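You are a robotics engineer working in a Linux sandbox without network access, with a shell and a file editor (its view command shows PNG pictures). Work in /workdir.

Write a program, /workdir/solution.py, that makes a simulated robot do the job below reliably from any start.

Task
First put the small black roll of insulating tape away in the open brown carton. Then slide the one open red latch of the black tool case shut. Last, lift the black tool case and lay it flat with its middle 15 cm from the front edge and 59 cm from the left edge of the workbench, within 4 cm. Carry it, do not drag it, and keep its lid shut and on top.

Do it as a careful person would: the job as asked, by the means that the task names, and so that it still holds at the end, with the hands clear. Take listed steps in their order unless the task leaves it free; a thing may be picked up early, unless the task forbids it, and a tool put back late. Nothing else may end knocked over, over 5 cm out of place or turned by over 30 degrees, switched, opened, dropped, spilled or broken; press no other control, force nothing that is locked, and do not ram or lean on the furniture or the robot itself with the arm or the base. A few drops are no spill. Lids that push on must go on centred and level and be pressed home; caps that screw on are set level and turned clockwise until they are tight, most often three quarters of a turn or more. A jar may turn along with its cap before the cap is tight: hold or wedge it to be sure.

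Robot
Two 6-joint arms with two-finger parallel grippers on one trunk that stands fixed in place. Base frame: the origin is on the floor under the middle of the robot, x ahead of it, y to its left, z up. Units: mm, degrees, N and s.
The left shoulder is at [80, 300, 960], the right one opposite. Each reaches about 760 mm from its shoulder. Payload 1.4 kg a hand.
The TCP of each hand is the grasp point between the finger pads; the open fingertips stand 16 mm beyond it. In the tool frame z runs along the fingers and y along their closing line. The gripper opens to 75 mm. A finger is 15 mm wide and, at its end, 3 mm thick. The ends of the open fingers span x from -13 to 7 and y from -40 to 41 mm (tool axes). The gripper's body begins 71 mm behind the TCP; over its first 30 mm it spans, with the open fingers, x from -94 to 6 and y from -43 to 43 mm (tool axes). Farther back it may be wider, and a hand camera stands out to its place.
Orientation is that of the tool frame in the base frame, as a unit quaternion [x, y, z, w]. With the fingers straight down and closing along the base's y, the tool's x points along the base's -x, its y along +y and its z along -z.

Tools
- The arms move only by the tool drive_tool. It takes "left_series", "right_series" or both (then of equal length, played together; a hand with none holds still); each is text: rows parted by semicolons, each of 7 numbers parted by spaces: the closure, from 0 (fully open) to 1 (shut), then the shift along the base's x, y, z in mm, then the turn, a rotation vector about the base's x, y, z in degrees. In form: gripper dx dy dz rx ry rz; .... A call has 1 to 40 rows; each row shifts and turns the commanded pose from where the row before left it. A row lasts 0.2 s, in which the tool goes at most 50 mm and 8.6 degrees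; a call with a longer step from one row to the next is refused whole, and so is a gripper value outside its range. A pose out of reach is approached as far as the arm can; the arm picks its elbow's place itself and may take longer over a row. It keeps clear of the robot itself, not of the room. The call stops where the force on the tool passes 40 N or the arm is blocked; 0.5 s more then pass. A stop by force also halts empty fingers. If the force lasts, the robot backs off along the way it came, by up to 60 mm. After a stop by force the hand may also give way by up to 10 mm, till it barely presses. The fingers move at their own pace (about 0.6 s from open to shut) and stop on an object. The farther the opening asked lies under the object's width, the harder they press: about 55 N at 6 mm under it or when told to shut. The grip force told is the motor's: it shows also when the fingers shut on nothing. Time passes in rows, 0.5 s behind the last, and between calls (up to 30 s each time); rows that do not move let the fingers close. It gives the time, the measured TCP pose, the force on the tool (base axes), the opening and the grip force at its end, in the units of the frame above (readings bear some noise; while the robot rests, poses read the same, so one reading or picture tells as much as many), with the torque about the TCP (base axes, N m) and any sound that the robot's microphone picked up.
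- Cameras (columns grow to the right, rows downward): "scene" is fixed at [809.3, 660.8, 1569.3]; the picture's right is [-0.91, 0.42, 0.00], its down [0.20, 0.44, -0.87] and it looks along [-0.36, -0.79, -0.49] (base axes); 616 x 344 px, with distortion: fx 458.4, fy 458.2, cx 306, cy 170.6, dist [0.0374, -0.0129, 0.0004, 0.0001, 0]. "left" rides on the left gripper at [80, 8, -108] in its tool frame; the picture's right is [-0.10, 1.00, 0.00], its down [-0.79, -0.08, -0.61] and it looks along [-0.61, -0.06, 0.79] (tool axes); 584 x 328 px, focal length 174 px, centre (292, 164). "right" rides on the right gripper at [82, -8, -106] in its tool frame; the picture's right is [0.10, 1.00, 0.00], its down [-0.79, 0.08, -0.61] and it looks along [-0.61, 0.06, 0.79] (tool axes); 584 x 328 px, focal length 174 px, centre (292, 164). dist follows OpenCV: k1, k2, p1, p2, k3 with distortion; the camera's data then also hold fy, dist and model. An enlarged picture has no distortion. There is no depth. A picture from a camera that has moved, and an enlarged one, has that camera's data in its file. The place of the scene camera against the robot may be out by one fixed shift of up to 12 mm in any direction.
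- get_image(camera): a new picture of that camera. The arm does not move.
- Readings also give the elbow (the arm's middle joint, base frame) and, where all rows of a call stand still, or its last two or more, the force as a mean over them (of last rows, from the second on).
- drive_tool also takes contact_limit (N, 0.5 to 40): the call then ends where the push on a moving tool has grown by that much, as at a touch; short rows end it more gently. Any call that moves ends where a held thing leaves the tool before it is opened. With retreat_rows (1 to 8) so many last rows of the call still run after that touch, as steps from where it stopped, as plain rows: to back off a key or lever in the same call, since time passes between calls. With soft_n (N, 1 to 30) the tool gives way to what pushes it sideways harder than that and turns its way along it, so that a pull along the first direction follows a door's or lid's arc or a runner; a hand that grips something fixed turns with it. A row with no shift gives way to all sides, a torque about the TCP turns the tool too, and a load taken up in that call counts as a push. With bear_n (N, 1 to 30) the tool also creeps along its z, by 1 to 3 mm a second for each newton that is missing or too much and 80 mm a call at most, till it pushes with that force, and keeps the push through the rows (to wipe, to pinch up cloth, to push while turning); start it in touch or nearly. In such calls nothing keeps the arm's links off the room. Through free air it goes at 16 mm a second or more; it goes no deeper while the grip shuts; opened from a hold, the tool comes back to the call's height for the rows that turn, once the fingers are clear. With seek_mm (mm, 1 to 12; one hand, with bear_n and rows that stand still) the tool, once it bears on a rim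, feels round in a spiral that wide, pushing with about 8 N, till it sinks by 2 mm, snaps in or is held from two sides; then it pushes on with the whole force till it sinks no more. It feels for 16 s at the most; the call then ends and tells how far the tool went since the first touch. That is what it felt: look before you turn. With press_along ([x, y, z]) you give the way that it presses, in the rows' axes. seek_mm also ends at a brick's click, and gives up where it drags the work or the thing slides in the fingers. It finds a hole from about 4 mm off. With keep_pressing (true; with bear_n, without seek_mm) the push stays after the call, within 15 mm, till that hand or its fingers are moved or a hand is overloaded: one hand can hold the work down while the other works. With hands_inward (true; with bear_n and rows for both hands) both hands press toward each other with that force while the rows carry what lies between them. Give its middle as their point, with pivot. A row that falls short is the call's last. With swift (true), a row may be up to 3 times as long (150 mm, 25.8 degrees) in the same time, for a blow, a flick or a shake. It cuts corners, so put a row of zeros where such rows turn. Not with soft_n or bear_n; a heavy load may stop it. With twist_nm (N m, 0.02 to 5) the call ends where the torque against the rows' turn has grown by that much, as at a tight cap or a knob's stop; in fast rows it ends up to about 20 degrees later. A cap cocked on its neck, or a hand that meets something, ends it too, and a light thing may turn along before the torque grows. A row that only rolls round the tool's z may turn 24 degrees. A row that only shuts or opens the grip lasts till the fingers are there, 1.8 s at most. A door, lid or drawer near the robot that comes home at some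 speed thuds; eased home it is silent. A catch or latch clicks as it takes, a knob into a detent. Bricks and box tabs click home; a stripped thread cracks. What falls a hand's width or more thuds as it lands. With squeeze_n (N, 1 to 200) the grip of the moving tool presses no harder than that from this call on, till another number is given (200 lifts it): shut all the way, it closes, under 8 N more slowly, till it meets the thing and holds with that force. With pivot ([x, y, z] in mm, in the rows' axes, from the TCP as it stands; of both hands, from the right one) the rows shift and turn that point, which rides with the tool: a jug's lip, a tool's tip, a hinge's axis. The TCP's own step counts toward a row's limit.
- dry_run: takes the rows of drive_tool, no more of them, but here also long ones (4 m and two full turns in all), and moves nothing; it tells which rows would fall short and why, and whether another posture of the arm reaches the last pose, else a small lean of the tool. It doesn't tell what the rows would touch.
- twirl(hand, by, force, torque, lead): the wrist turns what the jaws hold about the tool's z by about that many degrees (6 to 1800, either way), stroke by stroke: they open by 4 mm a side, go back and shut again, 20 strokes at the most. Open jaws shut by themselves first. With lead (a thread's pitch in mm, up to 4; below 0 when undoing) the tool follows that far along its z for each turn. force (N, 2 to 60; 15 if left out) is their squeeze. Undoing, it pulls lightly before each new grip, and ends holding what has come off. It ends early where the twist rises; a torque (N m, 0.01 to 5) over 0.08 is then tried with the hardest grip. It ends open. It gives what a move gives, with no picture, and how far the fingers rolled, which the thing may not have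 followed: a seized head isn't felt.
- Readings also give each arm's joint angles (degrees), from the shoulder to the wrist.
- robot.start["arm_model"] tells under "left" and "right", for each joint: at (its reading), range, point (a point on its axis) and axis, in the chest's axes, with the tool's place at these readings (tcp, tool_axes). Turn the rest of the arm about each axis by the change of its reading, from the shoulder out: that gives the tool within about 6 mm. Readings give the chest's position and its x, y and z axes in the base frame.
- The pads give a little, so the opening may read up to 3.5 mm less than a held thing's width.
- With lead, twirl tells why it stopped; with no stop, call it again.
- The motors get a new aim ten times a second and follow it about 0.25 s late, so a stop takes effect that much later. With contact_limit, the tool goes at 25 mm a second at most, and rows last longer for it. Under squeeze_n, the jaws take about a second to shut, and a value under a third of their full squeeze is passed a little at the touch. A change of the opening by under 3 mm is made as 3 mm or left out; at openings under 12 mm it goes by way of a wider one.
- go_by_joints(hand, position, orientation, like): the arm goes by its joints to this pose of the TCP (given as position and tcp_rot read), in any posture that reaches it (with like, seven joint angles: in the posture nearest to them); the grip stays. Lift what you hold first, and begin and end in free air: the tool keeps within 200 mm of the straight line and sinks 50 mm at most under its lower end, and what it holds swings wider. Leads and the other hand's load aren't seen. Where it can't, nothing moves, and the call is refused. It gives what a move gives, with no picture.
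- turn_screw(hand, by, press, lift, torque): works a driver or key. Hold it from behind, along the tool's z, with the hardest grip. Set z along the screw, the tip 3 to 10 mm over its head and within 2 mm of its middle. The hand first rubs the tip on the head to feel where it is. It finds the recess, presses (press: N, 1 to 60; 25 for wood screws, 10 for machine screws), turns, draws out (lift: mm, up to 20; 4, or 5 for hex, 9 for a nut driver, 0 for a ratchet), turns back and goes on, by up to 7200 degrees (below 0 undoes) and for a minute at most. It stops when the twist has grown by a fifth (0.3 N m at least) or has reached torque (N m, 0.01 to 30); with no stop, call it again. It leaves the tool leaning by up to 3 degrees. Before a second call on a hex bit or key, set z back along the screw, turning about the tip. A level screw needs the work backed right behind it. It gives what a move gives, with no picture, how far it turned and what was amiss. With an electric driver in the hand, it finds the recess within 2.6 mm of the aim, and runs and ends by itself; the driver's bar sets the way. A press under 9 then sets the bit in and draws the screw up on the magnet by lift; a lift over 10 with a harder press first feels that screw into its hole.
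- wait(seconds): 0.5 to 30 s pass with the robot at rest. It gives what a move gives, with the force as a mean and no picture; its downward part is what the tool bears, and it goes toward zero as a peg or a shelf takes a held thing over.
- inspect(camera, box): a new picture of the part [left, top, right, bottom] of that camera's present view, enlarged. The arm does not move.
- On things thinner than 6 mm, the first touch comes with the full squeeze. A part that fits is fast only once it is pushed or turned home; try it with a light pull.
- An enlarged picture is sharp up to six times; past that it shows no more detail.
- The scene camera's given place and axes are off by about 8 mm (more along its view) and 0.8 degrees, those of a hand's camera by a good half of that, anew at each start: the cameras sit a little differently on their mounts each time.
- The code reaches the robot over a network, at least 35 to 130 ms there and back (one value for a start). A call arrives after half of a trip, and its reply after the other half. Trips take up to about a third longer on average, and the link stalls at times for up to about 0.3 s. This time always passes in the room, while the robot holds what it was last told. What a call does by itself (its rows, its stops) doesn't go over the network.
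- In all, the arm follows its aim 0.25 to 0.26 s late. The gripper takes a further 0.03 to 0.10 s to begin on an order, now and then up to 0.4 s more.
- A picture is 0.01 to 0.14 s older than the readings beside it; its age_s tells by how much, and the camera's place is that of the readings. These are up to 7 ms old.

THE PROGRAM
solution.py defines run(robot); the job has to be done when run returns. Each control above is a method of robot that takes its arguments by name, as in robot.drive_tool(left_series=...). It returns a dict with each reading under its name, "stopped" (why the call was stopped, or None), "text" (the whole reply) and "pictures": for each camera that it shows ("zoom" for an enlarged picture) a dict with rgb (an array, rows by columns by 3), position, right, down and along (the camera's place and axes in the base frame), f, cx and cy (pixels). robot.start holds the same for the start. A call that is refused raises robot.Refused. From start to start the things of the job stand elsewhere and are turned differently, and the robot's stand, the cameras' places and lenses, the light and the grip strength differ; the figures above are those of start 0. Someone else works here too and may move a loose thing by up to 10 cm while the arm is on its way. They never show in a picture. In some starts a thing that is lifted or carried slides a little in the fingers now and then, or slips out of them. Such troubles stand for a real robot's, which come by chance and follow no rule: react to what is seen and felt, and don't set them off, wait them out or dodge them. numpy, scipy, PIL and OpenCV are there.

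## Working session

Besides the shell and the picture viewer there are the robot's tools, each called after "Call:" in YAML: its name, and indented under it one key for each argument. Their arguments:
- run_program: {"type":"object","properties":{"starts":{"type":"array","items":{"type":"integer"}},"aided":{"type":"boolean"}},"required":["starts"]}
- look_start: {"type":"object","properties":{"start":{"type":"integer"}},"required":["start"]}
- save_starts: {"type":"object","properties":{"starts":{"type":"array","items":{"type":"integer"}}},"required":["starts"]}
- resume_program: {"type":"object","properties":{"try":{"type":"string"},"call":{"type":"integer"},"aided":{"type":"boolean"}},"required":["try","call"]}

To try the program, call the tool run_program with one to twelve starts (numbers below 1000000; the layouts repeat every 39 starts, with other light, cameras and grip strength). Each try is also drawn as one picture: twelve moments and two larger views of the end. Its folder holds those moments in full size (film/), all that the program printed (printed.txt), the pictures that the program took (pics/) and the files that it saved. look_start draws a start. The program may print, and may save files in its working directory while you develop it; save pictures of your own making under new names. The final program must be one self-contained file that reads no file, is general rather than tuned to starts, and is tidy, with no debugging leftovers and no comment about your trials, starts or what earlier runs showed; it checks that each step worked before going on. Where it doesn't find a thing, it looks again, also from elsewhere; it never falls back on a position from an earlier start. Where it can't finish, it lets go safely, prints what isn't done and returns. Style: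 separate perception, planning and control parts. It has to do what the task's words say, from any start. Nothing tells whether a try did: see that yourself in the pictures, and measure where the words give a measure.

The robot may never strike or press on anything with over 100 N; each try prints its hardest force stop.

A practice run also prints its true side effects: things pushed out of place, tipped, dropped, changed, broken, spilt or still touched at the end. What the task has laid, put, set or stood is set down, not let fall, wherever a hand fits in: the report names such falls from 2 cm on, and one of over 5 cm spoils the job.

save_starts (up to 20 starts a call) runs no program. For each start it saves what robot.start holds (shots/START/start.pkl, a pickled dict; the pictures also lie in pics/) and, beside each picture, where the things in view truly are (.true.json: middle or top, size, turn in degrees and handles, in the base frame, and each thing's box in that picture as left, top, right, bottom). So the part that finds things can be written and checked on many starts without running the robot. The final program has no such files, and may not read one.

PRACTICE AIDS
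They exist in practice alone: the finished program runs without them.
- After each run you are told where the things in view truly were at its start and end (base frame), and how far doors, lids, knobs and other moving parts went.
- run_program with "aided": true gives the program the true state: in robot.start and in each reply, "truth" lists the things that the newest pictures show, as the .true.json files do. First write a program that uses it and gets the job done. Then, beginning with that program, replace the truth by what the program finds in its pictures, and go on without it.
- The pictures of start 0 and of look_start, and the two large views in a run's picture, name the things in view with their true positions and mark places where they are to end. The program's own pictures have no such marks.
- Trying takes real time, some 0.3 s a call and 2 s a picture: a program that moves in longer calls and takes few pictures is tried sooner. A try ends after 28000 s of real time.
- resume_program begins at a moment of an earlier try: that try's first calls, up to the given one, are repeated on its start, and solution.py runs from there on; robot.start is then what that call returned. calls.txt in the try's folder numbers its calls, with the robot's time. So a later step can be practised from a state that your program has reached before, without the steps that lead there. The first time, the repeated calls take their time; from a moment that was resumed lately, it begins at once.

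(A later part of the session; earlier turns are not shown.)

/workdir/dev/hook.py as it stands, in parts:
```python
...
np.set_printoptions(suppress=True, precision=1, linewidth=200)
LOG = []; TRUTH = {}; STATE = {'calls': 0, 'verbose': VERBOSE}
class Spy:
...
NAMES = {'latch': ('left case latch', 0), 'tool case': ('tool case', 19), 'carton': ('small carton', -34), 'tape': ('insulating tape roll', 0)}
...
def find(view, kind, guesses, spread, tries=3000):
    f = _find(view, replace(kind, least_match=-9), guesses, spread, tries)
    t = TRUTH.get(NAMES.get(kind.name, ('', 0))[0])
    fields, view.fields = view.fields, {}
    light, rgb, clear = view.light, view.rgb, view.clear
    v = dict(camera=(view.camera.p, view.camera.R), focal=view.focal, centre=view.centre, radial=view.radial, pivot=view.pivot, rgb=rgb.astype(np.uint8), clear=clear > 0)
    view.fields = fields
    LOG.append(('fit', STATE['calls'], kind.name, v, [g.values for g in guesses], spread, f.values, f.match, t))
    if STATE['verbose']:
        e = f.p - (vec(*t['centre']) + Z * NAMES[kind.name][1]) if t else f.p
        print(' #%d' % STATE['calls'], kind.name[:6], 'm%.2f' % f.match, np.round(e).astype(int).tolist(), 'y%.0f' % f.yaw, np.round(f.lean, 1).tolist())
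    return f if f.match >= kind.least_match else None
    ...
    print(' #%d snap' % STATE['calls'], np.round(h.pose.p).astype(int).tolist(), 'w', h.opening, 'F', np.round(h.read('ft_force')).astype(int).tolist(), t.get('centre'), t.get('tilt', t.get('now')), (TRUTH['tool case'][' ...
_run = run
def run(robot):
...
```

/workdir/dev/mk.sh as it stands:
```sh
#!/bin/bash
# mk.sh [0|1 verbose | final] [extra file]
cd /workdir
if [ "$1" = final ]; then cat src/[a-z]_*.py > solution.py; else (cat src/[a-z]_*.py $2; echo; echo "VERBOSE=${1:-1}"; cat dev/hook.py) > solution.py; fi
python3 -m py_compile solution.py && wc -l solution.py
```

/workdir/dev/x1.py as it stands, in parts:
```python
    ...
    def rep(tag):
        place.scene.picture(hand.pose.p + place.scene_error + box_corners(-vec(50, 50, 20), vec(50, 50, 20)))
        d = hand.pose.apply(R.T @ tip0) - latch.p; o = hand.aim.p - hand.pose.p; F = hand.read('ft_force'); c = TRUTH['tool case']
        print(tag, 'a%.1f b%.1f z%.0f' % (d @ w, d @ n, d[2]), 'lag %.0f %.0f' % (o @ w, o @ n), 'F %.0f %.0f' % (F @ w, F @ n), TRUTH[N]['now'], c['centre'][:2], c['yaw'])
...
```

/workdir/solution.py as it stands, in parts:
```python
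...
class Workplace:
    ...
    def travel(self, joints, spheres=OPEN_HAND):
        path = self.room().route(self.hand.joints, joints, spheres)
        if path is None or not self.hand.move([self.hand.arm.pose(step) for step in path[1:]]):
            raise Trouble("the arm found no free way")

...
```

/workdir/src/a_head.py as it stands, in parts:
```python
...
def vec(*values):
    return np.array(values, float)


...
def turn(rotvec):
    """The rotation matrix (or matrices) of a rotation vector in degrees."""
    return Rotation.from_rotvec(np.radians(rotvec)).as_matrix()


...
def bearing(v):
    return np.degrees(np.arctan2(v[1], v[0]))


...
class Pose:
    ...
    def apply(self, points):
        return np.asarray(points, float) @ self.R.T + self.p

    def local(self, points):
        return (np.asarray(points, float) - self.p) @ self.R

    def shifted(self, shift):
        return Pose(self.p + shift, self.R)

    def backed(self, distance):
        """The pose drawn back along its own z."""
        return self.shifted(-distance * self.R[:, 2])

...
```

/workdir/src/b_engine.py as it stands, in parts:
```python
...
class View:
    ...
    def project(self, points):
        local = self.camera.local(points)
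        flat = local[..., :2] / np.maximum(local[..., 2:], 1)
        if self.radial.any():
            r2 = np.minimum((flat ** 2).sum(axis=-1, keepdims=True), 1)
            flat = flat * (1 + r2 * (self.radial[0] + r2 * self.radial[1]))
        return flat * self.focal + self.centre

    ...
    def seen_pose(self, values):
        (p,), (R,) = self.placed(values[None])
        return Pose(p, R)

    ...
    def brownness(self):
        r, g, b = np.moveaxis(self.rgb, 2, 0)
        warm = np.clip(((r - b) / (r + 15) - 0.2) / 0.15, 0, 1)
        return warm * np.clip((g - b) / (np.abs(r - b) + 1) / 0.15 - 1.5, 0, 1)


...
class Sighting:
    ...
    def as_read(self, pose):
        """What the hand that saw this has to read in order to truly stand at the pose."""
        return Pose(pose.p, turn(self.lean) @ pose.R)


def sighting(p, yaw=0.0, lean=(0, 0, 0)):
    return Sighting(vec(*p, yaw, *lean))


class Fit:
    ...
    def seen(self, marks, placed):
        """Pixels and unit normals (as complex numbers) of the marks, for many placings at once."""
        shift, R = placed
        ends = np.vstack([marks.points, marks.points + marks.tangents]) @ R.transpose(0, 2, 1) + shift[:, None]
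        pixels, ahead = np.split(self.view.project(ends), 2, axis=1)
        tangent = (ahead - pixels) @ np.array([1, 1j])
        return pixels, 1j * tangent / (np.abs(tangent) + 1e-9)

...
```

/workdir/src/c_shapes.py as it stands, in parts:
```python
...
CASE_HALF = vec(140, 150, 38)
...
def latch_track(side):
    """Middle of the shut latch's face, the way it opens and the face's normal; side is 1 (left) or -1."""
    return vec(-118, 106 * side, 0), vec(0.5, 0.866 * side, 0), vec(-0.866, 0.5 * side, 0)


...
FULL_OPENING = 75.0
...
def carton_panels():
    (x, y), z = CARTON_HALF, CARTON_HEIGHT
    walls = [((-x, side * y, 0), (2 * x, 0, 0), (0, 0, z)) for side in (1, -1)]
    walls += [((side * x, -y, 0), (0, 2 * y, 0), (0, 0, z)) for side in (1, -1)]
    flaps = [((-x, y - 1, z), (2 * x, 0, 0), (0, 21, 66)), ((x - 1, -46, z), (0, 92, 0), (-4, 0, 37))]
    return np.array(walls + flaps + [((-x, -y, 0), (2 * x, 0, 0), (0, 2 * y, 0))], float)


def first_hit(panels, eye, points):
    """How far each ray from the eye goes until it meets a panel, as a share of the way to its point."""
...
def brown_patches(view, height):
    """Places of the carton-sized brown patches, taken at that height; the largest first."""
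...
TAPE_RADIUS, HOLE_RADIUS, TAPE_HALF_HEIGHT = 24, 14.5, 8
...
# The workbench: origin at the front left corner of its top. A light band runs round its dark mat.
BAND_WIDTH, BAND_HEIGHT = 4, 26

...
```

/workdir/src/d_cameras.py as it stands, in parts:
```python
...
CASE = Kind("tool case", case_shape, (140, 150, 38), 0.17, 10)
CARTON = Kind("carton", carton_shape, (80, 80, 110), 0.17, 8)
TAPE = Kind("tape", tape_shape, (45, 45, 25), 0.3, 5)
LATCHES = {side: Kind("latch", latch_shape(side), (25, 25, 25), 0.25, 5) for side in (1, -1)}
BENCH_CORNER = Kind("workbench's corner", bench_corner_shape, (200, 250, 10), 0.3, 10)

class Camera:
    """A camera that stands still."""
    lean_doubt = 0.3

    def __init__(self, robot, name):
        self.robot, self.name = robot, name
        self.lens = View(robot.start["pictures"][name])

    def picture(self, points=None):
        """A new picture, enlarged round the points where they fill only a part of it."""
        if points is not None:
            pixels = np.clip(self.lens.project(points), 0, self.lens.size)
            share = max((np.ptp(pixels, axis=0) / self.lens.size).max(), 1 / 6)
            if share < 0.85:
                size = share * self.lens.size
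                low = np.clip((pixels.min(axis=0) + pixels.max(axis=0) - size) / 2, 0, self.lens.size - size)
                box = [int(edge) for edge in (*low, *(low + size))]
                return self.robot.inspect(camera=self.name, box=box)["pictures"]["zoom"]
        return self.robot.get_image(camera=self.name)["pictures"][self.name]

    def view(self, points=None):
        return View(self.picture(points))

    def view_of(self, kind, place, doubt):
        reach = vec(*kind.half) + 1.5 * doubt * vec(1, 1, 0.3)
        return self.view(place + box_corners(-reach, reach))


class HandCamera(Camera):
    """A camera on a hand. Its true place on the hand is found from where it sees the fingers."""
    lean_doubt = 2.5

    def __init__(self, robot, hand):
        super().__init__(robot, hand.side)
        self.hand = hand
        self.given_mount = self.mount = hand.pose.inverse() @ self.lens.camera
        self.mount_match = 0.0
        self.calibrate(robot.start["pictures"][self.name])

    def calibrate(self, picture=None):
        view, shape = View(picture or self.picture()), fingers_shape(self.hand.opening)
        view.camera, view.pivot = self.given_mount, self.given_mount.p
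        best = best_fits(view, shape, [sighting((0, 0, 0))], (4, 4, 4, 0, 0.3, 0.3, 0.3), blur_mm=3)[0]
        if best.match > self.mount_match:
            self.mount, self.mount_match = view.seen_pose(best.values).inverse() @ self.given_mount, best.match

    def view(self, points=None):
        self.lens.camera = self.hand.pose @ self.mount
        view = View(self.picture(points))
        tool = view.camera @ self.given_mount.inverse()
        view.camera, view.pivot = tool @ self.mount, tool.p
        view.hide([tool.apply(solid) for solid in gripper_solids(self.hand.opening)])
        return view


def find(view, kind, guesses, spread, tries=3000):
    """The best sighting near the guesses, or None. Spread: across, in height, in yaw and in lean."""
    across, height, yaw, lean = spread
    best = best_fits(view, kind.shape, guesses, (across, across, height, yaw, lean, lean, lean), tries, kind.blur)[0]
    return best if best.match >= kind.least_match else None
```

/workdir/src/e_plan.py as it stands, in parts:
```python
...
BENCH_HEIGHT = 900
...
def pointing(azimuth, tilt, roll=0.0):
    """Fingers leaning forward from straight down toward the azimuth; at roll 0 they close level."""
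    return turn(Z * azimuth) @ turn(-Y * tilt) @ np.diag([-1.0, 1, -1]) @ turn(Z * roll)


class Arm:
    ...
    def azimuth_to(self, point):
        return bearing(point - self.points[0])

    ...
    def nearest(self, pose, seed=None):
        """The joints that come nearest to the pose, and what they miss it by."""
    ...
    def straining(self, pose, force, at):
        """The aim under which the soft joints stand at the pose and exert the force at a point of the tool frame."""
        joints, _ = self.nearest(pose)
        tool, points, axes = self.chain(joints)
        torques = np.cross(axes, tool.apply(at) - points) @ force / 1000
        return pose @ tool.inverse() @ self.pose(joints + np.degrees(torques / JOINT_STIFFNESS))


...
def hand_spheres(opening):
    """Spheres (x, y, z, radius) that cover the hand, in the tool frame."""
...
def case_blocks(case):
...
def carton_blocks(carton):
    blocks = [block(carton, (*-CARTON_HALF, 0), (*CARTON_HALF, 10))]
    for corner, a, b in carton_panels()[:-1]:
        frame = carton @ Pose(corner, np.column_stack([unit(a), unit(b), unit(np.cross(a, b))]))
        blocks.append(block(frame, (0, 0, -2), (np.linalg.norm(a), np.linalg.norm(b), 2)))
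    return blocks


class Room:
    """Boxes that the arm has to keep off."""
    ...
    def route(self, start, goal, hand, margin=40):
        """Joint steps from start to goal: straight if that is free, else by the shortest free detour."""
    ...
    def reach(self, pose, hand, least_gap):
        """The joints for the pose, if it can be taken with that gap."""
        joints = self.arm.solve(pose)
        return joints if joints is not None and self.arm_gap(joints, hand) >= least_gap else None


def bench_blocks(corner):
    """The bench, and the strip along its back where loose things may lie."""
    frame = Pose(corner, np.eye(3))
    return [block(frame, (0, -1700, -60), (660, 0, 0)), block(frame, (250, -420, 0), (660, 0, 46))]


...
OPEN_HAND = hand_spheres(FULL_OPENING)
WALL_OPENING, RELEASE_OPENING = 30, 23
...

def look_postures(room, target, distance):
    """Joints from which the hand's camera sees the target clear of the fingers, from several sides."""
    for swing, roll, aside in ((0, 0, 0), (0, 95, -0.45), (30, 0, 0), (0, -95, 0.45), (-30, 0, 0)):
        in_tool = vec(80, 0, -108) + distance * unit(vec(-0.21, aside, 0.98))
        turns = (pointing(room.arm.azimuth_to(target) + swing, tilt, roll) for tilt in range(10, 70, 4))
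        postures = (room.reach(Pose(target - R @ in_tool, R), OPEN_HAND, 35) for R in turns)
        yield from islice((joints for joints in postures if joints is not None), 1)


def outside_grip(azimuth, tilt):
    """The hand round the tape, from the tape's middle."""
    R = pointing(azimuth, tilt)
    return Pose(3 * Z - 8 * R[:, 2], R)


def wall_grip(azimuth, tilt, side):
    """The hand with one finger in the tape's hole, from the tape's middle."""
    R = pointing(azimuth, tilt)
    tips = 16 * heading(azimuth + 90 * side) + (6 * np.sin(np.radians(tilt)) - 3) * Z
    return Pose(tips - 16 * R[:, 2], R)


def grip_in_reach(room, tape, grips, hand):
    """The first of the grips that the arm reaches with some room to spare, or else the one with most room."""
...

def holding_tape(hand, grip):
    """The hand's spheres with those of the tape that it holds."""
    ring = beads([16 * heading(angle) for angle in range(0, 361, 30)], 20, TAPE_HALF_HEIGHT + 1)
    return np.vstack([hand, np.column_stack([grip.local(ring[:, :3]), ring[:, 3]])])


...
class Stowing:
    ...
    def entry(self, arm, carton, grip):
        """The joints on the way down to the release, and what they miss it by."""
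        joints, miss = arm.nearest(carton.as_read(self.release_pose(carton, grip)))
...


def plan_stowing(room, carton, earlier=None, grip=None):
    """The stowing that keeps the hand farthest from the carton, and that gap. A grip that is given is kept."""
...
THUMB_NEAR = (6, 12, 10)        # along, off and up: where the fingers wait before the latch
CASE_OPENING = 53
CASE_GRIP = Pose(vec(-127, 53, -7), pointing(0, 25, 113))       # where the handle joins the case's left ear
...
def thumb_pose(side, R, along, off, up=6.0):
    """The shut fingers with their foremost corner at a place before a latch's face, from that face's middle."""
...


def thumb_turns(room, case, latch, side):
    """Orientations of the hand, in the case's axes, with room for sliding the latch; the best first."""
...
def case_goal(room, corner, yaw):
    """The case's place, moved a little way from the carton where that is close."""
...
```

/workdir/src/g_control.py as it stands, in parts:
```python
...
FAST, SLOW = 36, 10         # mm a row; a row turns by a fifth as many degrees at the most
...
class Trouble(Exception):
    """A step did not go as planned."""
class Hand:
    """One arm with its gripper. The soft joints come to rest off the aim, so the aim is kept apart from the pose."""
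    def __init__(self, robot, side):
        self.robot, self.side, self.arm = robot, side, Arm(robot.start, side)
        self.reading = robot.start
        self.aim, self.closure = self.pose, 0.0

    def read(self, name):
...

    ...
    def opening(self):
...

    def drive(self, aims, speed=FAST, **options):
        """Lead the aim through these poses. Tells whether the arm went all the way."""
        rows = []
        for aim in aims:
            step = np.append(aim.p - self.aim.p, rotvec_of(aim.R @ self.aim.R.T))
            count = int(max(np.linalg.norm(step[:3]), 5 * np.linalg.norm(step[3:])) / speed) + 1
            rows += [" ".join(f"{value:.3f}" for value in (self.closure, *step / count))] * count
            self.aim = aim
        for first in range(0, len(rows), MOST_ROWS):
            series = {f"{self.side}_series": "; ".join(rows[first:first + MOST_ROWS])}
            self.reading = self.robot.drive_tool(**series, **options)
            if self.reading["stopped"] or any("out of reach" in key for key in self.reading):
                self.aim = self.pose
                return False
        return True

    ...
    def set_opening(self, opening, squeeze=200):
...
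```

View /workdir/pics/a.png

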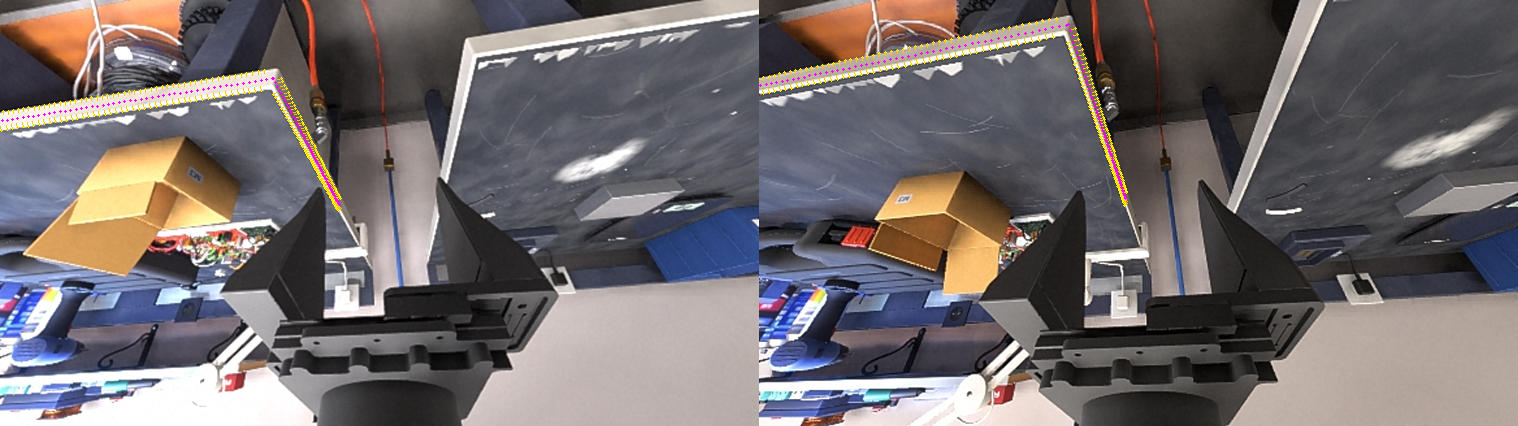

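```bash
cd /workdir; sed -i 's/BAND_WIDTH, BAND_HEIGHT = 4, 26/BAND_WIDTH, BAND_HEIGHT = 4, 31/' src/c_shapes.py
python3 - <<'E'
p='src/d_cameras.py'; s=open(p).read()
s=s.replace('''    """A camera that stands still."""
    lean_doubt = 0.3
''','''    """A camera that stands still."""
''').replace('''fingers."""
    lean_doubt = 2.5
''','''fingers."""
''').replace('(200, 250, 10), 0.3, 10)','(250, 330, 30), 0.3, 12)')
s+='''def tape_guesses(around, case, lean=(0, 0, 0)):
    """The tape near that place, on the case's lid or on the bench."""
    return [sighting((*around[:2], case.p[2] + level + TAPE_HALF_HEIGHT), 0, lean)
            for level in (CASE_HALF[2], -CASE_HALF[2])]


def tape_lies_in(view, carton):
    """Whether a tape's worth of something that is not brown shows through the carton's opening."""
    pose = view.seen_pose(carton.values)
    points = np.array(list(product(range(-40, 41, 2), range(-44, 45, 2), [35.0])))
    points = points[first_hit(carton_panels(), pose.local(view.camera.p), points) > 1]
    if not len(points):
        return False
    dark = ((view.brownness() < 0.2) * view.clear).astype(np.float32)
    dark = cv2.erode(dark, np.ones((3, 3)))
    return 4 * view.read(dark, view.project(pose.apply(points))).sum() > 400


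def latch_slide(eye, case, side):
    """How far the latch stands open, and its sighting; None where it is not seen."""
    middle, way, _ = latch_track(side)
    guesses = [sighting(case.pose.apply(middle + slide * way), case.yaw, case.lean) for slide in (0, 13, 26)]
    latch = find(eye.view_of(LATCHES[side], guesses[1].p, 12), LATCHES[side], guesses, (4, 2, 0, 0.2), 500)
    return latch and ((case.pose.local(latch.p) - middle) @ way, latch)


'''
open(p,'w').write(s)
p='src/g_control.py'; s=open(p).read()
s=s.replace("        self.aim, self.closure = self.pose, 0.0\n","        self.aim, self.closure, self.clicks = self.pose, 0.0, 0\n")
s=s.replace("            if self.reading[\"stopped\"] or any(","            self.clicks += \"click\" in str(self.reading.get(\"heard\"))\n            if self.reading[\"stopped\"] or any(")
open(p,'w').write(s)
E
cat > src/h_job.py <<'E'
# ======================================================================================================
# The job: finding things and getting about
# ======================================================================================================
CLEAR_HEIGHT = 1000
LOOK_AT = {CARTON: (vec(0, 0, 50), 280), CASE: (vec(-70, 0, 20), 320), TAPE: (vec(0, 0, 0), 260)}


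class Workplace:
    """The robot and what it has seen. The right hand does the work; the left one looks at the bench's corner."""

    def __init__(self, robot):
        self.hand, self.left = Hand(robot, "right"), Hand(robot, "left")
        self.eye, self.left_eye = HandCamera(robot, self.hand), HandCamera(robot, self.left)
        self.scene = Camera(robot, "scene")
        self.scene_error = np.zeros(3)
        self.seen = {}
        self.grip = None        # the hand in the frame of the tape, while it holds it

    def survey(self):
        for hand in (self.hand, self.left):
            hand.move([hand.pose.shifted(Z * max(0, CLEAR_HEIGHT - hand.pose.p[2]))])
        self.eye.calibrate()
        self.seen[BENCH_CORNER] = self.find_corner()
        for kind in (CASE, CARTON):
            self.seen[kind] = self.from_afar(kind)
            if self.seen[kind] is None:
                raise Trouble(f"the {kind.name} was not found")
        rough = self.seen[CASE]
        self.scene_error = rough.p - self.locate(CASE).p
        self.seen[CARTON] = self.from_afar(CARTON) or self.seen[CARTON]
        return True

    def find_corner(self):
        for place in ((342, 300, 1046), (320, 260, 1060), (330, 340, 1060)):
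            self.left.move([Pose(vec(*place), pointing(0, 20))])
            self.left_eye.calibrate()
            guess = sighting((place[0], place[1] - 100, BENCH_HEIGHT))
            if corner := find(self.left_eye.view(), BENCH_CORNER, [guess], (60, 4, 0.3, 1.5), 6000):
                return corner
        raise Trouble("the workbench's corner was not found")

    def from_afar(self, kind):
        """Search the scene camera's picture."""
        view, corner = self.scene.view(), self.seen[BENCH_CORNER].p
        if kind is CARTON:
            guesses = [sighting((*place[:2], BENCH_HEIGHT), yaw)
                       for place in brown_patches(view, BENCH_HEIGHT + 50)[:3] for yaw in range(0, 360, 20)]
            found = find(view, kind, guesses, (20, 3, 8, 0.3), 200) if guesses else None
        elif kind is CASE:
            guesses = [sighting(corner + vec(260, -600, CASE_HALF[2]), yaw) for yaw in (-30, 0, 30)]
            rough = find(view, replace(kind, least_match=-1), guesses, (110, 3, 12, 0.3), 5000)
            found = find(self.scene.view_of(kind, rough.p, 30), kind, [rough], (25, 3, 3, 0.3))
        else:
            around = self.seen[TAPE].p + self.scene_error
            guesses = tape_guesses(around, self.seen[CASE])
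            found = find(self.scene.view_of(kind, around, 110), replace(kind, least_match=0.4), guesses,
                         (90, 3, 0, 0.3), 15000)
        return found and sighting(found.p - self.scene_error, found.yaw)

    def look(self, kind, spread, guesses=None):
        """Find the thing with the hand's camera, from where the hand is."""
        guesses = guesses or [self.seen[kind]]
        self.view = self.eye.view_of(kind, guesses[0].p, spread[0])
        found = find(self.view, kind, guesses, spread, 3000 if spread[0] < 40 else 12000)
        if found:
            self.seen[kind] = found
        return found

    def locate(self, kind, first_side=0):
        """Go and look at the thing; where it is not found, search for it and look from another side."""
        offset, distance = LOOK_AT[kind]
        for side in range(first_side, first_side + 4):
            postures = list(look_postures(self.room(), self.seen[kind].p + offset, distance, self.spheres()))
            if postures:
                self.travel(postures[side % len(postures)])
                last = self.seen[kind]
                if kind is TAPE:
                    found = self.look(kind, (60, 5, 0, 1.5), tape_guesses(last.p, self.seen[CASE], last.lean))
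                else:
                    found = self.look(kind, (22, 6, 3, 2.5), [sighting(last.p, last.yaw)])
                if found:
                    return found
            self.seen[kind] = self.from_afar(kind) or self.seen[kind]
        raise Trouble(f"the {kind.name} was not found")

    def room(self, with_case=True):
        blocks = bench_blocks(self.seen[BENCH_CORNER].p) + carton_blocks(self.seen[CARTON].pose)
        return Room(self.hand.arm, blocks + (case_blocks(self.seen[CASE].pose) if with_case else []))

    def spheres(self):
        hand = hand_spheres(self.hand.opening)
        return holding_tape(hand, self.grip) if self.grip else hand

    def travel(self, joints):
        path = self.room().route(self.hand.joints, joints, self.spheres())
        if path is None:
            raise Trouble("the arm found no free way")
        self.move([self.hand.arm.pose(step) for step in path[1:]])

    def travel_to(self, pose):
        self.travel(self.hand.arm.nearest(pose)[0])

    def move(self, poses, speed=FAST, tolerance=8.0):
        if not self.hand.move(poses, speed, tolerance):
            raise Trouble(f"the arm was stopped ({self.hand.reading['stopped']})")

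    def home_in(self, kind, pose_at, distances, spread):
        """Come at the thing along the fingers, looking again at each distance. pose_at gives the hand's pose there."""
        def goal(distance):
            return self.seen[kind].as_read(pose_at(self.seen[kind]).backed(distance))

        self.travel_to(goal(distances[0]))
        for distance in distances:
            self.move([goal(distance)], tolerance=4)
            before = self.seen[kind]
            if not self.look(kind, spread) or np.linalg.norm(self.seen[kind].p - before.p) > 30:
                raise Trouble(f"the {kind.name} is not where it was")
            spread = (4, 4, min(spread[2], 1), 1)
        self.move([goal(0)], SLOW, 1.5)


# ======================================================================================================
# The job: the tape
# ======================================================================================================
TAPE_SQUEEZE = 25
STEEPEST_SETTING_TILT = 46      # with more, the hand's camera would meet the bench


def stow_tape(place):
    """One try at the step. As with the other steps, it is done when a try finds nothing left to do."""
    carton = place.locate(CARTON, 1)
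    if tape_lies_in(place.view, carton):
        return True
    stowing, _ = plan_stowing(place.room(), carton)
    place.seen.setdefault(TAPE, sighting(place.seen[CASE].p + CASE_HALF[2] * Z))
    place.locate(TAPE)
    if not take_by_wall(place, stowing):
        take_from_outside(place)
        set_down_near(place)
        place.locate(TAPE)
        if not take_by_wall(place, stowing):
            raise Trouble("the tape cannot be taken by its wall")
    lower_into_carton(place, stowing)
    return False


def take(place, grips, opening, widths, distances):
    """Take the tape with the first grip that is in reach. Tells whether there was one."""
    hand, tape = place.hand, place.seen[TAPE]
    grip = grip_in_reach(place.room(), tape, grips, hand_spheres(opening))
    if grip is None:
        return False
    hand.set_opening(opening)
    place.home_in(TAPE, lambda seen: grip.shifted(seen.p), distances, (10, 7, 0, 1.5))
    hand.set_opening(0, TAPE_SQUEEZE)
    place.move([hand.pose.backed(15).shifted(20 * Z)], SLOW)
    place.grip, place.widths = Pose(np.zeros(3), turn(-Z * bearing(grip.R[:, 1]) + 90 * Z)) @ grip, widths
    check_hold(place)
    return True


def check_hold(place):
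    if not place.widths[0] < place.hand.opening < place.widths[1]:
        place.grip = None
        place.seen[TAPE] = sighting(place.hand.pose.p)
        raise Trouble("the tape is not in the fingers")


def take_from_outside(place):
    azimuth = place.hand.arm.azimuth_to(place.seen[TAPE].p)
    grips = (outside_grip(azimuth + swing, tilt) for tilt in range(24, 70, 2) for swing in (0, 15, -15))
    if not take(place, grips, FULL_OPENING, (38, 53), (75, 35)):
        raise Trouble("the tape is out of reach")


def take_by_wall(place, stowing):
    azimuth = place.hand.arm.azimuth_to(place.seen[TAPE].p)
    grips = (wall_grip(azimuth + swing, stowing.values[0], stowing.side) for swing in (0, 25, -25, 50, -50))
    return take(place, grips, WALL_OPENING, (7, 19), (60, 26))


def set_down_near(place):
    """Set the tape down near the bench's front, where the hand can stand upright over it."""
    hand, room = place.hand, place.room()
    tilt = np.degrees(np.arccos(-place.grip.R[2, 2]))
    slant = turn(Y * max(0, tilt - STEEPEST_SETTING_TILT))
    spot = free_spot(room, place.seen[BENCH_CORNER].p)
    pose = Pose(spot, turn(Z * hand.arm.azimuth_to(spot)) @ slant) @ place.grip
    place.travel_to(pose.shifted(35 * Z))
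    check_hold(place)
    place.move([pose.shifted(-7 * Z)], SLOW)
    hand.set_opening(hand.opening + 22)
    place.grip, place.seen[TAPE] = None, sighting(spot)
    place.move([hand.pose.backed(25).shifted(35 * Z)])


def lower_into_carton(place, stowing):
    hand, grip = place.hand, stowing.grip
    way, _ = stowing.entry(hand.arm, place.seen[CARTON], grip)
    place.travel(way[0])
    for stage, spread in ((1, (12, 7, 3, 2.5)), (2, (4, 4, 1, 1.5)), (3, (3, 3, 1, 1))):
        check_hold(place)
        if not place.look(CARTON, spread):
            raise Trouble("the carton is not where it was")
        stowing, gap = plan_stowing(place.room(), place.seen[CARTON], stowing, grip)
        if gap < 0:
            raise Trouble("there is no room for the hand in the carton")
        way, _ = stowing.entry(hand.arm, place.seen[CARTON], grip)
        place.move([hand.arm.pose(way[stage])], SLOW, 2)
    hand.set_opening(RELEASE_OPENING)
    place.grip, place.seen[TAPE] = None, sighting(hand.pose.p)
    place.move([hand.arm.pose(joints) for joints in way[-2::-1]], SLOW)


# ======================================================================================================
# The job: the latch
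# ======================================================================================================
THUMB_PRESS, THUMB_DRAG = 4.5, 3.5      # N, into the latch's face and along it


def shut_latch(place):
    case = place.locate(CASE)
    found = {side: latch_slide(place.eye, case, side) for side in (1, -1)}
    print({side: f and round(f[0], 1) for side, f in found.items()})
    if not all(found.values()):
        raise Trouble("a latch was not seen")
    side = max(found, key=lambda side: found[side][0])
    slide, place.seen[LATCHES[side]] = found[side]
    if slide < (8 if place.latch_clicked else 3):
        return True
    push_latch(place, side, slide)
    return False


def push_latch(place, side, slide):
    hand, kind = place.hand, LATCHES[side]
    R = next(thumb_turns(place.room(False), place.seen[CASE], place.seen[kind], side), None)
    if R is None:
        raise Trouble("there is no room for the hand at the latch")

    def thumb(*at):
        return place.seen[kind].as_read(place.seen[kind].pose @ thumb_pose(side, R, *at))

    hand.set_opening(0, 20)
    place.travel_to(thumb(6, 25, 45))
    for at, spread in ((THUMB_NEAR, (9, 7, 0.5, 1.5)), ((6, 0), (3, 3, 0.5, 0.7))):
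        if not place.look(kind, spread):
            raise Trouble("the latch is not where it was")
        place.move([thumb(*at)], SLOW, 2.5)
    _, way, normal = (place.seen[kind].pose.R @ part for part in latch_track(side))
    press, clicks, start = -THUMB_PRESS * normal, hand.clicks, hand.aim
    stroke = [(-3 * normal, press), (-3 * normal - (slide + 8) * way, press - THUMB_DRAG * way)]
    hand.drive([hand.arm.straining(start.shifted(shift), force, 16 * Z) for shift, force in stroke], 5)
    place.latch_clicked = hand.clicks > clicks
    hand.drive([start.shifted(hand.pose.p - start.p + 8 * normal)])
    place.move([thumb(-10, 25, 45)])


# ======================================================================================================
# The job: the case
# ======================================================================================================
CASE_WEIGHT = 9.3
CARRY_HEIGHT = 62


def carry_case(place):
    hand = place.hand
    case = place.locate(CASE, 1)
    corner = place.seen[BENCH_CORNER].p
    goal = case_goal(place.room(False), corner, 0)
    print('miss', case.p - goal.p, case.yaw)
    if np.linalg.norm((case.p - goal.p)[:2]) < 18:
        return True
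    hand.set_opening(CASE_OPENING)
    place.home_in(CASE, lambda seen: seen.pose @ CASE_GRIP, (95, 45), (10, 7, 2, 2))
    rep(place, 'in')
    hand.set_opening(0)
    rep(place, 'shut')
    start, case = hand.pose, place.seen[CASE]
    middle = start.local(case.p)
    shift = (goal.p - case.p) * vec(1, 1, 0)

    def bearing_at(share, height, load=1.0):
        return hand.arm.straining(start.shifted(share * shift + height * Z), load * CASE_WEIGHT * Z, middle)

    hand.drive([bearing_at(0, 0), bearing_at(0, CARRY_HEIGHT)], 25)
    rep(place, 'up')
    for shares in ((1, 2, 3), (4, 5, 6)):
        hand.drive([bearing_at(share / 6, CARRY_HEIGHT) for share in shares], 18)
        rep(place, 'on')
    hand.drive([bearing_at(1, 0), bearing_at(1, 0, 0)], 15)
    rep(place, 'down')
    hand.set_opening(CASE_OPENING - 4)
    place.seen[CASE] = sighting(goal.p, case.yaw)
    place.move([hand.pose.backed(70)], 2 * SLOW)
    return False


def run(robot):
    place = Workplace(robot)
    place.latch_clicked = False
    for step in (Workplace.survey, stow_tape, shut_latch, carry_case):
        if step.__name__ in SKIP:
            continue
        for _ in range(2):
            if step(place):
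                print(step.__name__, 'done')
                break
E
python3 - <<'E'
p='/workdir/src/e_plan.py'; s=open(p).read()
s=s.replace('def look_postures(room, target, distance):','def look_postures(room, target, distance, hand):').replace('R), OPEN_HAND, 35)','R), hand, 35)')
s=s.replace('def holding_tape(','''def free_spot(room, corner):
    """A place for the tape near the bench's front and the arm, with room round it."""
    spots = [vec(corner[0] + 70, room.arm.points[0, 1] - aside, BENCH_HEIGHT + TAPE_HALF_HEIGHT)
             for aside in (40, 100, 160, -20, 220, -80)]
    return max(spots, key=lambda spot: min(room.gap(np.array([[*spot[:2], BENCH_HEIGHT + 110, 0]])), 105))


def holding_tape(''')
open(p,'w').write(s)
p='/workdir/dev/hook.py'; s=open(p).read()
s=s.replace("_run = run","""def rep(place, tag):
    h = place.hand; v = STATE['verbose']; STATE['verbose'] = 0
    c = h.pose.p + vec(127, -53, 7) + place.scene_error
    view = place.scene.view_of(CASE, c, 20); view.pivot = c
    f = find(view, replace(CASE, least_match=-9), [sighting(c)], (15, 12, 0, 6), 6000)
    t = TRUTH['tool case']; g = TRUTH.get('left case latch', {}).get('centre', [0] * 3)[2], TRUTH.get('right case latch', {}).get('centre', [0] * 3)[2], TRUTH['tool case lid']['pivot'][2], t['handles'][0][2]
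    print(' #%d' % STATE['calls'], tag, np.round(h.pose.p - vec(*t['handles'][0])).astype(int).tolist(), 'w%.1f' % h.opening, np.int_(t['centre']).tolist(), 'y%d t%d' % (t['yaw'] + 90, t['tilt']), 'LRBF', np.int_(g) - 938, 'seen m%.2f' % f.match, np.round(f.lean).astype(int).tolist())
    STATE['verbose'] = v
_run = run""").replace("LOG = []","SKIP = SKIP_; LOG = []")
s=s.replace("    t = TRUTH.get(NAMES.get(kind.name, ('', 0))[0])","    t = TRUTH.get(NAMES.get(kind.name, ('', 0))[0])\n    if kind.name.startswith('work'): c = TRUTH.get('tool case'); t = c and dict(centre=[c['centre'][0] - 313, c['centre'][1] + 585, 900])")
s=s.replace("NAMES[kind.name][1]","NAMES.get(kind.name, (0, 0))[1]")
open(p,'w').write(s)
E
sed -i 's/echo "VERBOSE=${1:-1}";/echo "VERBOSE=${1:-1}; SKIP_=\\"$SKIP\\"";/' dev/mk.sh; SKIP=stow_tape dev/mk.sh 1
```

```text
1418 solution.py
```

Call:
run_program:
  starts: [39,45]
  aided: true

```text
start 39: the program ran to its end; ended at 167 s after 85 calls; force stops 0; side effects: socket was pushed out of place; socket was pushed out of place; socket was pushed out of place; insulating tape roll was let fall 5 cm into its place; picture: runs/020_start39/film.png
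truly, at the start (base frame, mm): insulating tape roll middle [670.0, -420.0, 984.0], turned -90.0 degrees; small carton middle [441.0, 16.0, 934.0], turned -178.0 degrees; left case latch middle [561.0, -258.0, 938.0], slid to 26.0 (shut 0.0, open 26.0); tool case middle [663.0, -385.0, 919.0], turned -90.0 degrees; workbench top top [680.0, -660.0, 900.0], turned -90.0 degrees; cable scrap middle [622.0, 471.0, 904.0], turned -50.0 degrees; side carton flap middle [394.0, 15.0, 986.0], turned to 0.0 degrees (shut -130.0, open 80.0); back carton flap middle [443.0, -48.0, 1001.0], turned to -0.0 degrees (shut -100.0, open 104.0); right case latch middle [548.0, -489.0, 938.0], slid to 0.0 (shut 0.0, open 26.0); cable scrap middle [683.0, 490.0, 904.0], turned -90.0 degrees; tool case lid middle [665.0, -385.0, 962.0], turned to -0.0 degrees (shut 0.0, open 175.0); wired control panel middle [696.0, -83.0, 922.0], turned -90.0 degrees; flux pen middle [641.0, -601.0, 910.0], turned 138.0 degrees
truly, at the end (base frame, mm): insulating tape roll middle [442.0, -374.0, 909.0], turned -26.0 degrees; small carton middle [441.0, 16.0, 934.0], turned -178.0 degrees; left case latch middle [448.0, -274.0, 951.0], slid to 0.0 (shut 0.0, open 26.0); tool case middle [539.0, -398.0, 925.0], turned -101.0 degrees; workbench top top [680.0, -660.0, 900.0], turned -90.0 degrees; right case latch middle [407.0, -479.0, 951.0], slid to 0.0 (shut 0.0, open 26.0); tool case lid middle [543.0, -399.0, 969.0], turned to -0.0 degrees (shut 0.0, open 175.0); back carton flap middle [443.0, -48.0, 1001.0], turned to -0.0 degrees (shut -100.0, open 104.0); side carton flap middle [394.0, 15.0, 986.0], turned to 0.0 degrees (shut -130.0, open 80.0); brass spacer middle [443.0, 16.0,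 914.0], turned -158.0 degrees; cable scrap middle [622.0, 471.0, 904.0], turned -50.0 degrees; wired control panel middle [696.0, -83.0, 922.0], turned -90.0 degrees
truly, parts that move: left case latch slides from 0 (shut) to 26 (open) mm: 26 at the start, -0 to 26 on the way, 0 at the end; side carton flap turns from -130 (shut) to 80 (open) degrees: 0 at the start, 0 to 0 on the way, 0 at the end; back carton flap turns from -100 (shut) to 104 (open) degrees: -0 at the start, -0 to -0 on the way, -0 at the end; right case latch slides from 0 (shut) to 26 (open) mm: 0 at the start, 0 to 0 on the way, 0 at the end; tool case lid turns from 0 (shut) to 175 (open) degrees: -0 at the start, -0 to -0 on the way, -0 at the end; lamp upper arm turns from -30 (shut) to 50 (open) degrees: -0 at the start, -0 to -0 on the way, -0 at the end; drill trigger slides from 0 (shut) to 8 (open) mm: -0 at the start, -0 to -0 on the way, -0 at the end; lamp lower arm turns from -3 (shut) to 45 (open) degrees: -0 at the start, -0 to -0 on the way, -0 at the end
.6, -0.2]
 #12 carton m0.45 [-7, -1, 2] y182 [-0.2, -0.0, -0.0]
survey done
 #14 tool c m0.28 [8, -1, -8] y-1 [2.2, 1.5, -0.2]
 #15 latch m0.41 [5, 5, -8] y-1 [2.2, 1.5, -0.1]
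 #16 latch m0.42 [-10, -235, -8] y-1 [2.2, 1.5, -0.2]
{1: np.float64(27.6), -1: np.float64(2.1)}
 #19 latch m0.55 [-4, 2, -4] y-1 [2.1, 1.7, -0.2]
 #24 latch m0.49 [-4, 0, -5] y-1 [2.0, 1.7, -0.3]
 #28 heard click
 #32 tool c m0.31 [9, -3, -9] y-1 [2.2, 1.4, -0.1]
 #33 latch m0.57 [5, 4, -10] y-1 [2.1, 1.3, -0.1]
 #34 latch m0.39 [3, -215, -9] y-1 [2.1, 1.4, -0.1]
{1: np.float64(1.2), -1: np.float64(2.6)}
shut_latch done
 #36 tool c m0.40 [11, -3, -10] y-1 [1.8, 0.9, -0.0]
miss [182.9  18.6 -10.5] -0.8989683417567439
 #40 tool c m0.33 [9, -2, -8] y-1 [1.4, 1.3, -0.4]
 #44 tool c m0.26 [8, -3, -7] y-2 [1.0, 1.4, -1.0]
 #47 in [13, 54, -14] w53.0 [663, -385, 919] y0 t0 LRBF [0 0 0 0] seen m0.46 [-1, 1, 0]
 #49 shut [16, 45, -9] w28.3 [657, -378, 926] y-5 t7 LRBF [-7  0 24 -8] seen m0.45 [-2, -6, -5]
 #50 stopped in row 7 (right hand): the arm was blocked; the commanded pose [4.9, -0.1, -2.3]
 #51 up [15, 44, -2] w22.3 [616, -370, 924] y-5 t3 LRBF [ 5  0 10  1] seen m0.46 [0, -1, -5]
 #52 stopped in row 13 (right hand): the arm was blocked; the commanded pos [-0.3, -1.9, -8.0]
 #53 on [20, 43, 0] w22.1 [546, -388, 933] y-9 t6 LRBF [13  0 25  4] seen m0.45 [3, -5, -9]
 #55 on [19, 44, 3] w22.1 [526, -412, 1055] y-6 t28 LRBF [ 85   0 198  73] seen m0.07 [-2, 5, 6]
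 #57 down [18, 45, 1] w22.1 [496, -400, 958] y-5 t20 LRBF [ 2  0 84 -7] seen m0.51 [0, -20, -5]
 #62 tool c m0.45 [12, 5, -5] y-5 [1.8, 1.7, -2.1]
miss [30.8 11.4 -5.9] -4.653384962741939
 #66 tool c m0.37 [11, 4, -6] y-5 [1.8, 1.6, -2.4]
 #68 tool c m0.32 [10, 3, -6] y-5 [1.7, 1.7, -2.6]
 #73 in [23, 51, -5] w54.0 [514, -400, 919] y-7 t0 LRBF [0 0 0 0] seen m0.48 [-1, 1, -7]
 #75 shut [21, 39, 1] w24.2 [514, -397, 925] y-17 t5 LRBF [-4  0 18 -6] seen m0.45 [-2, -4, -17]
 #76 stopped in row 13 (right hand): the arm was blocked; the commanded pos [-0.4, 0.3, -4.1]
 #77 up [19, 44, 13] w23.8 [534, -396, 930] y-14 t5 LRBF [21  0  9 13] seen m0.38 [6, 0, -13]
 #79 on [12, 44, 15] w25.4 [550, -398, 966] y-13 t19 LRBF [92 72  4 86] seen m0.15 [5, 7, 7]
 #81 on [10, 45, 15] w25.2 [543, -401, 972] y-12 t21 LRBF [103  78   6  95] seen m0.13 [-3, 15, 4]
 #82 stopped in row 11 (right hand): the held thing left the tool; the comm [0.3, 1.0, -0.4]
 #83 down [4, 42, 24] w0.0 [539, -398, 925] y-11 t3 LRBF [13 13 -1 14] seen m0.47 [-1, 4, -11]

start 45: the program ran to its end; ended at 169 s after 85 calls; force stops 1, the hardest at 40 N; side effects: socket was pushed out of place; socket was pushed out of place; socket was pushed out of place; socket was pushed out of place; case doesn't lie flat; picture: runs/020_start45/film.png
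truly, at the start (base frame, mm): insulating tape roll middle [720.0, -370.0, 984.0], turned -90.0 degrees; small carton middle [466.0, 30.0, 934.0], turned -138.0 degrees; left case latch middle [611.0, -208.0, 938.0], slid to 26.0 (shut 0.0, open 26.0); tool case middle [713.0, -335.0, 919.0], turned -90.0 degrees; workbench top top [730.0, -610.0, 900.0], turned -90.0 degrees; brass spacer middle [471.0, 62.0, 914.0], turned -138.0 degrees; side carton flap middle [431.0, -1.0, 986.0], turned to 0.0 degrees (shut -130.0, open 80.0); right case latch middle [598.0, -439.0, 938.0], slid to 0.0 (shut 0.0, open 26.0); cable scrap middle [672.0, 521.0, 904.0], turned -50.0 degrees; back carton flap middle [509.0, -18.0, 1001.0], turned to -0.0 degrees (shut -100.0, open 104.0); cable scrap middle [733.0, 540.0, 904.0], turned -90.0 degrees; tool case lid middle [715.0, -335.0, 962.0], turned to -0.0 degrees (shut 0.0, open 175.0)
truly, at the end (base frame, mm): insulating tape roll middle [533.0, -333.0, 908.0], turned -130.0 degrees; small carton middle [466.0, 30.0, 934.0], turned -138.0 degrees; left case latch middle [469.0, -238.0, 965.0], slid to -0.0 (shut 0.0, open 26.0); tool case middle [537.0, -375.0, 933.0], turned -112.0 degrees; workbench top top [730.0, -610.0, 900.0], turned -90.0 degrees; tool case lid middle [536.0, -381.0, 976.0], turned to -0.0 degrees (shut 0.0, open 175.0); right case latch middle [391.0, -430.0, 940.0], slid to 0.0 (shut 0.0, open 26.0); back carton flap middle [509.0, -18.0, 1001.0], turned to -0.0 degrees (shut -100.0, open 104.0); side carton flap middle [431.0, -1.0, 986.0], turned to 0.0 degrees (shut -130.0, open 80.0); brass spacer middle [471.0, 62.0, 914.0], turned -138.0 degrees; flux pen middle [690.0, -554.0, 910.0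], turned 148.0 degrees; flux pen cap middle [688.0, -586.0, 910.0], turned 108.0 degrees; cable scrap middle [672.0, 521.0, 904.0], turned -50.0 degrees; wired control panel middle [746.0, -33.0, 922.0], turned -90.0 degrees
truly, parts that move: left case latch slides from 0 (shut) to 26 (open) mm: 26 at the start, -0 to 26 on the way, -0 at the end; side carton flap turns from -130 (shut) to 80 (open) degrees: 0 at the start, 0 to 0 on the way, 0 at the end; right case latch slides from 0 (shut) to 26 (open) mm: 0 at the start, 0 to 0 on the way, 0 at the end; back carton flap turns from -100 (shut) to 104 (open) degrees: -0 at the start, -0 to -0 on the way, -0 at the end; tool case lid turns from 0 (shut) to 175 (open) degrees: -0 at the start, -0 to 0.1 on the way, -0 at the end; lamp upper arm turns from -30 (shut) to 50 (open) degrees: -0 at the start, -0 to -0 on the way, -0 at the end; right battery release tab slides from 0 (shut) to 3 (open) mm: -0 at the start, -0 to -0 on the way, -0 at the end; lamp lower arm turns from -3 (shut) to 45 (open) degrees: -0 at the start, -0 to -0 on the way, -0 at the end
, -7] y0 [0.6, -0.7, -0.1]
 #15 latch m0.44 [-4, -1, -3] y0 [0.8, -0.7, -0.1]
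 #16 latch m0.43 [-13, -238, -7] y0 [0.6, -0.7, -0.2]
{1: np.float64(24.0), -1: np.float64(1.5)}
 #19 latch m0.52 [-6, 7, 2] y0 [1.0, -0.3, 0.4]
 #22 latch m0.46 [-6, 5, 1] y0 [0.9, -0.2, 0.5]
 #25 heard click
 #31 tool c m0.21 [5, -4, -7] y0 [0.6, -1.1, 0.0]
 #32 latch m0.56 [-1, 2, -6] y0 [0.7, -1.0, 0.0]
 #33 latch m0.46 [0, -216, -8] y0 [0.6, -1.1, -0.0]
{1: np.float64(2.0), -1: np.float64(0.8)}
shut_latch done
 #35 tool c m0.45 [7, -3, -7] y0 [0.5, -0.2, -0.0]
miss [160.5  15.9  -7.9] 0.19963331166434012
 #39 tool c m0.35 [6, 1, -6] y-0 [0.2, -0.1, -0.0]
 #44 tool c m0.29 [6, 0, -4] y-1 [-0.1, -0.2, -0.6]
 #47 in [8, 53, -11] w53.4 [713, -335, 919] y0 t0 LRBF [0 0 0 0] seen m0.43 [0, 1, 1]
 #48 stopped in row 1 (right hand): the force on the tool passed its limit  [5.2, 0.0, 0.7]
 #49 shut [14, 47, -4] w25.4 [705, -336, 937] y-5 t12 LRBF [ 0 -6 45 -9] seen m0.51 [1, -10, -4]
 #50 stopped in row 8 (right hand): the arm was blocked; the commanded pose [6.1, 1.1, -4.1]
 #51 up [15, 44, -4] w23.0 [659, -331, 920] y-6 t1 LRBF [0 0 2 0] seen m0.40 [0, 1, -5]
 #52 stopped in row 14 (right hand): the arm was blocked; the commanded pos [0.2, -0.4, -6.7]
 #53 on [18, 43, 0] w22.6 [617, -345, 941] y-8 t8 LRBF [ 0  3 40  5] seen m0.51 [3, -6, -7]
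 #54 stopped in row 12 (right hand): the arm was blocked; the commanded pos [-2.1, 0.6, -8.6]
 #55 on [18, 44, 2] w23.0 [547, -356, 947] y-8 t9 LRBF [ 0  4 47 10] seen m0.54 [5, -6, -7]
 #57 down [15, 44, 2] w22.6 [566, -353, 959] y-4 t21 LRBF [ 3 -6 87 -6] seen m0.59 [4, -18, -3]
 #63 tool c m0.40 [30, -8, -11] y-2 [1.3, 3.6, -1.6]
miss [52.9 -7.2  0.5] -2.130290793873757
 #67 tool c m0.34 [22, 5, -1] y-3 [-0.0, 4.6, -1.7]
 #70 tool c m0.31 [19, 3, 0] y-4 [-0.5, 5.1, -2.2]
 #72 in [20, 54, -21] w53.4 [583, -353, 932] y-4 t7 LRBF [26 26 -3 27] seen m0.45 [1, 7, -3]
 #74 shut [27, 41, -16] w20.7 [556, -366, 943] y-18 t9 LRBF [26  0 44  4] seen m0.53 [4, -8, -17]
 #76 up [32, 40, -8] w20.3 [614, -368, 1070] y-16 t26 LRBF [ 26  94 207  95] seen m0.15 [9, -1, -11]
 #78 on [33, 40, -8] w20.3 [597, -367, 1080] y-16 t26 LRBF [ 26 102 218 103] seen m0.16 [9, -1, -11]
 #79 stopped in row 3 (right hand): the arm was blocked; the commanded pose [-0.2, 0.8, -9.4]
 #80 on [28, 40, -14] w20.3 [535, -360, 990] y-16 t9 LRBF [26 49 91 51] seen m0.55 [3, -8, -15]
 #82 down [29, 39, -14] w20.3 [519, -369, 949] y-18 t11 LRBF [26  2 54  6] seen m0.53 [4, -10, -17]
```

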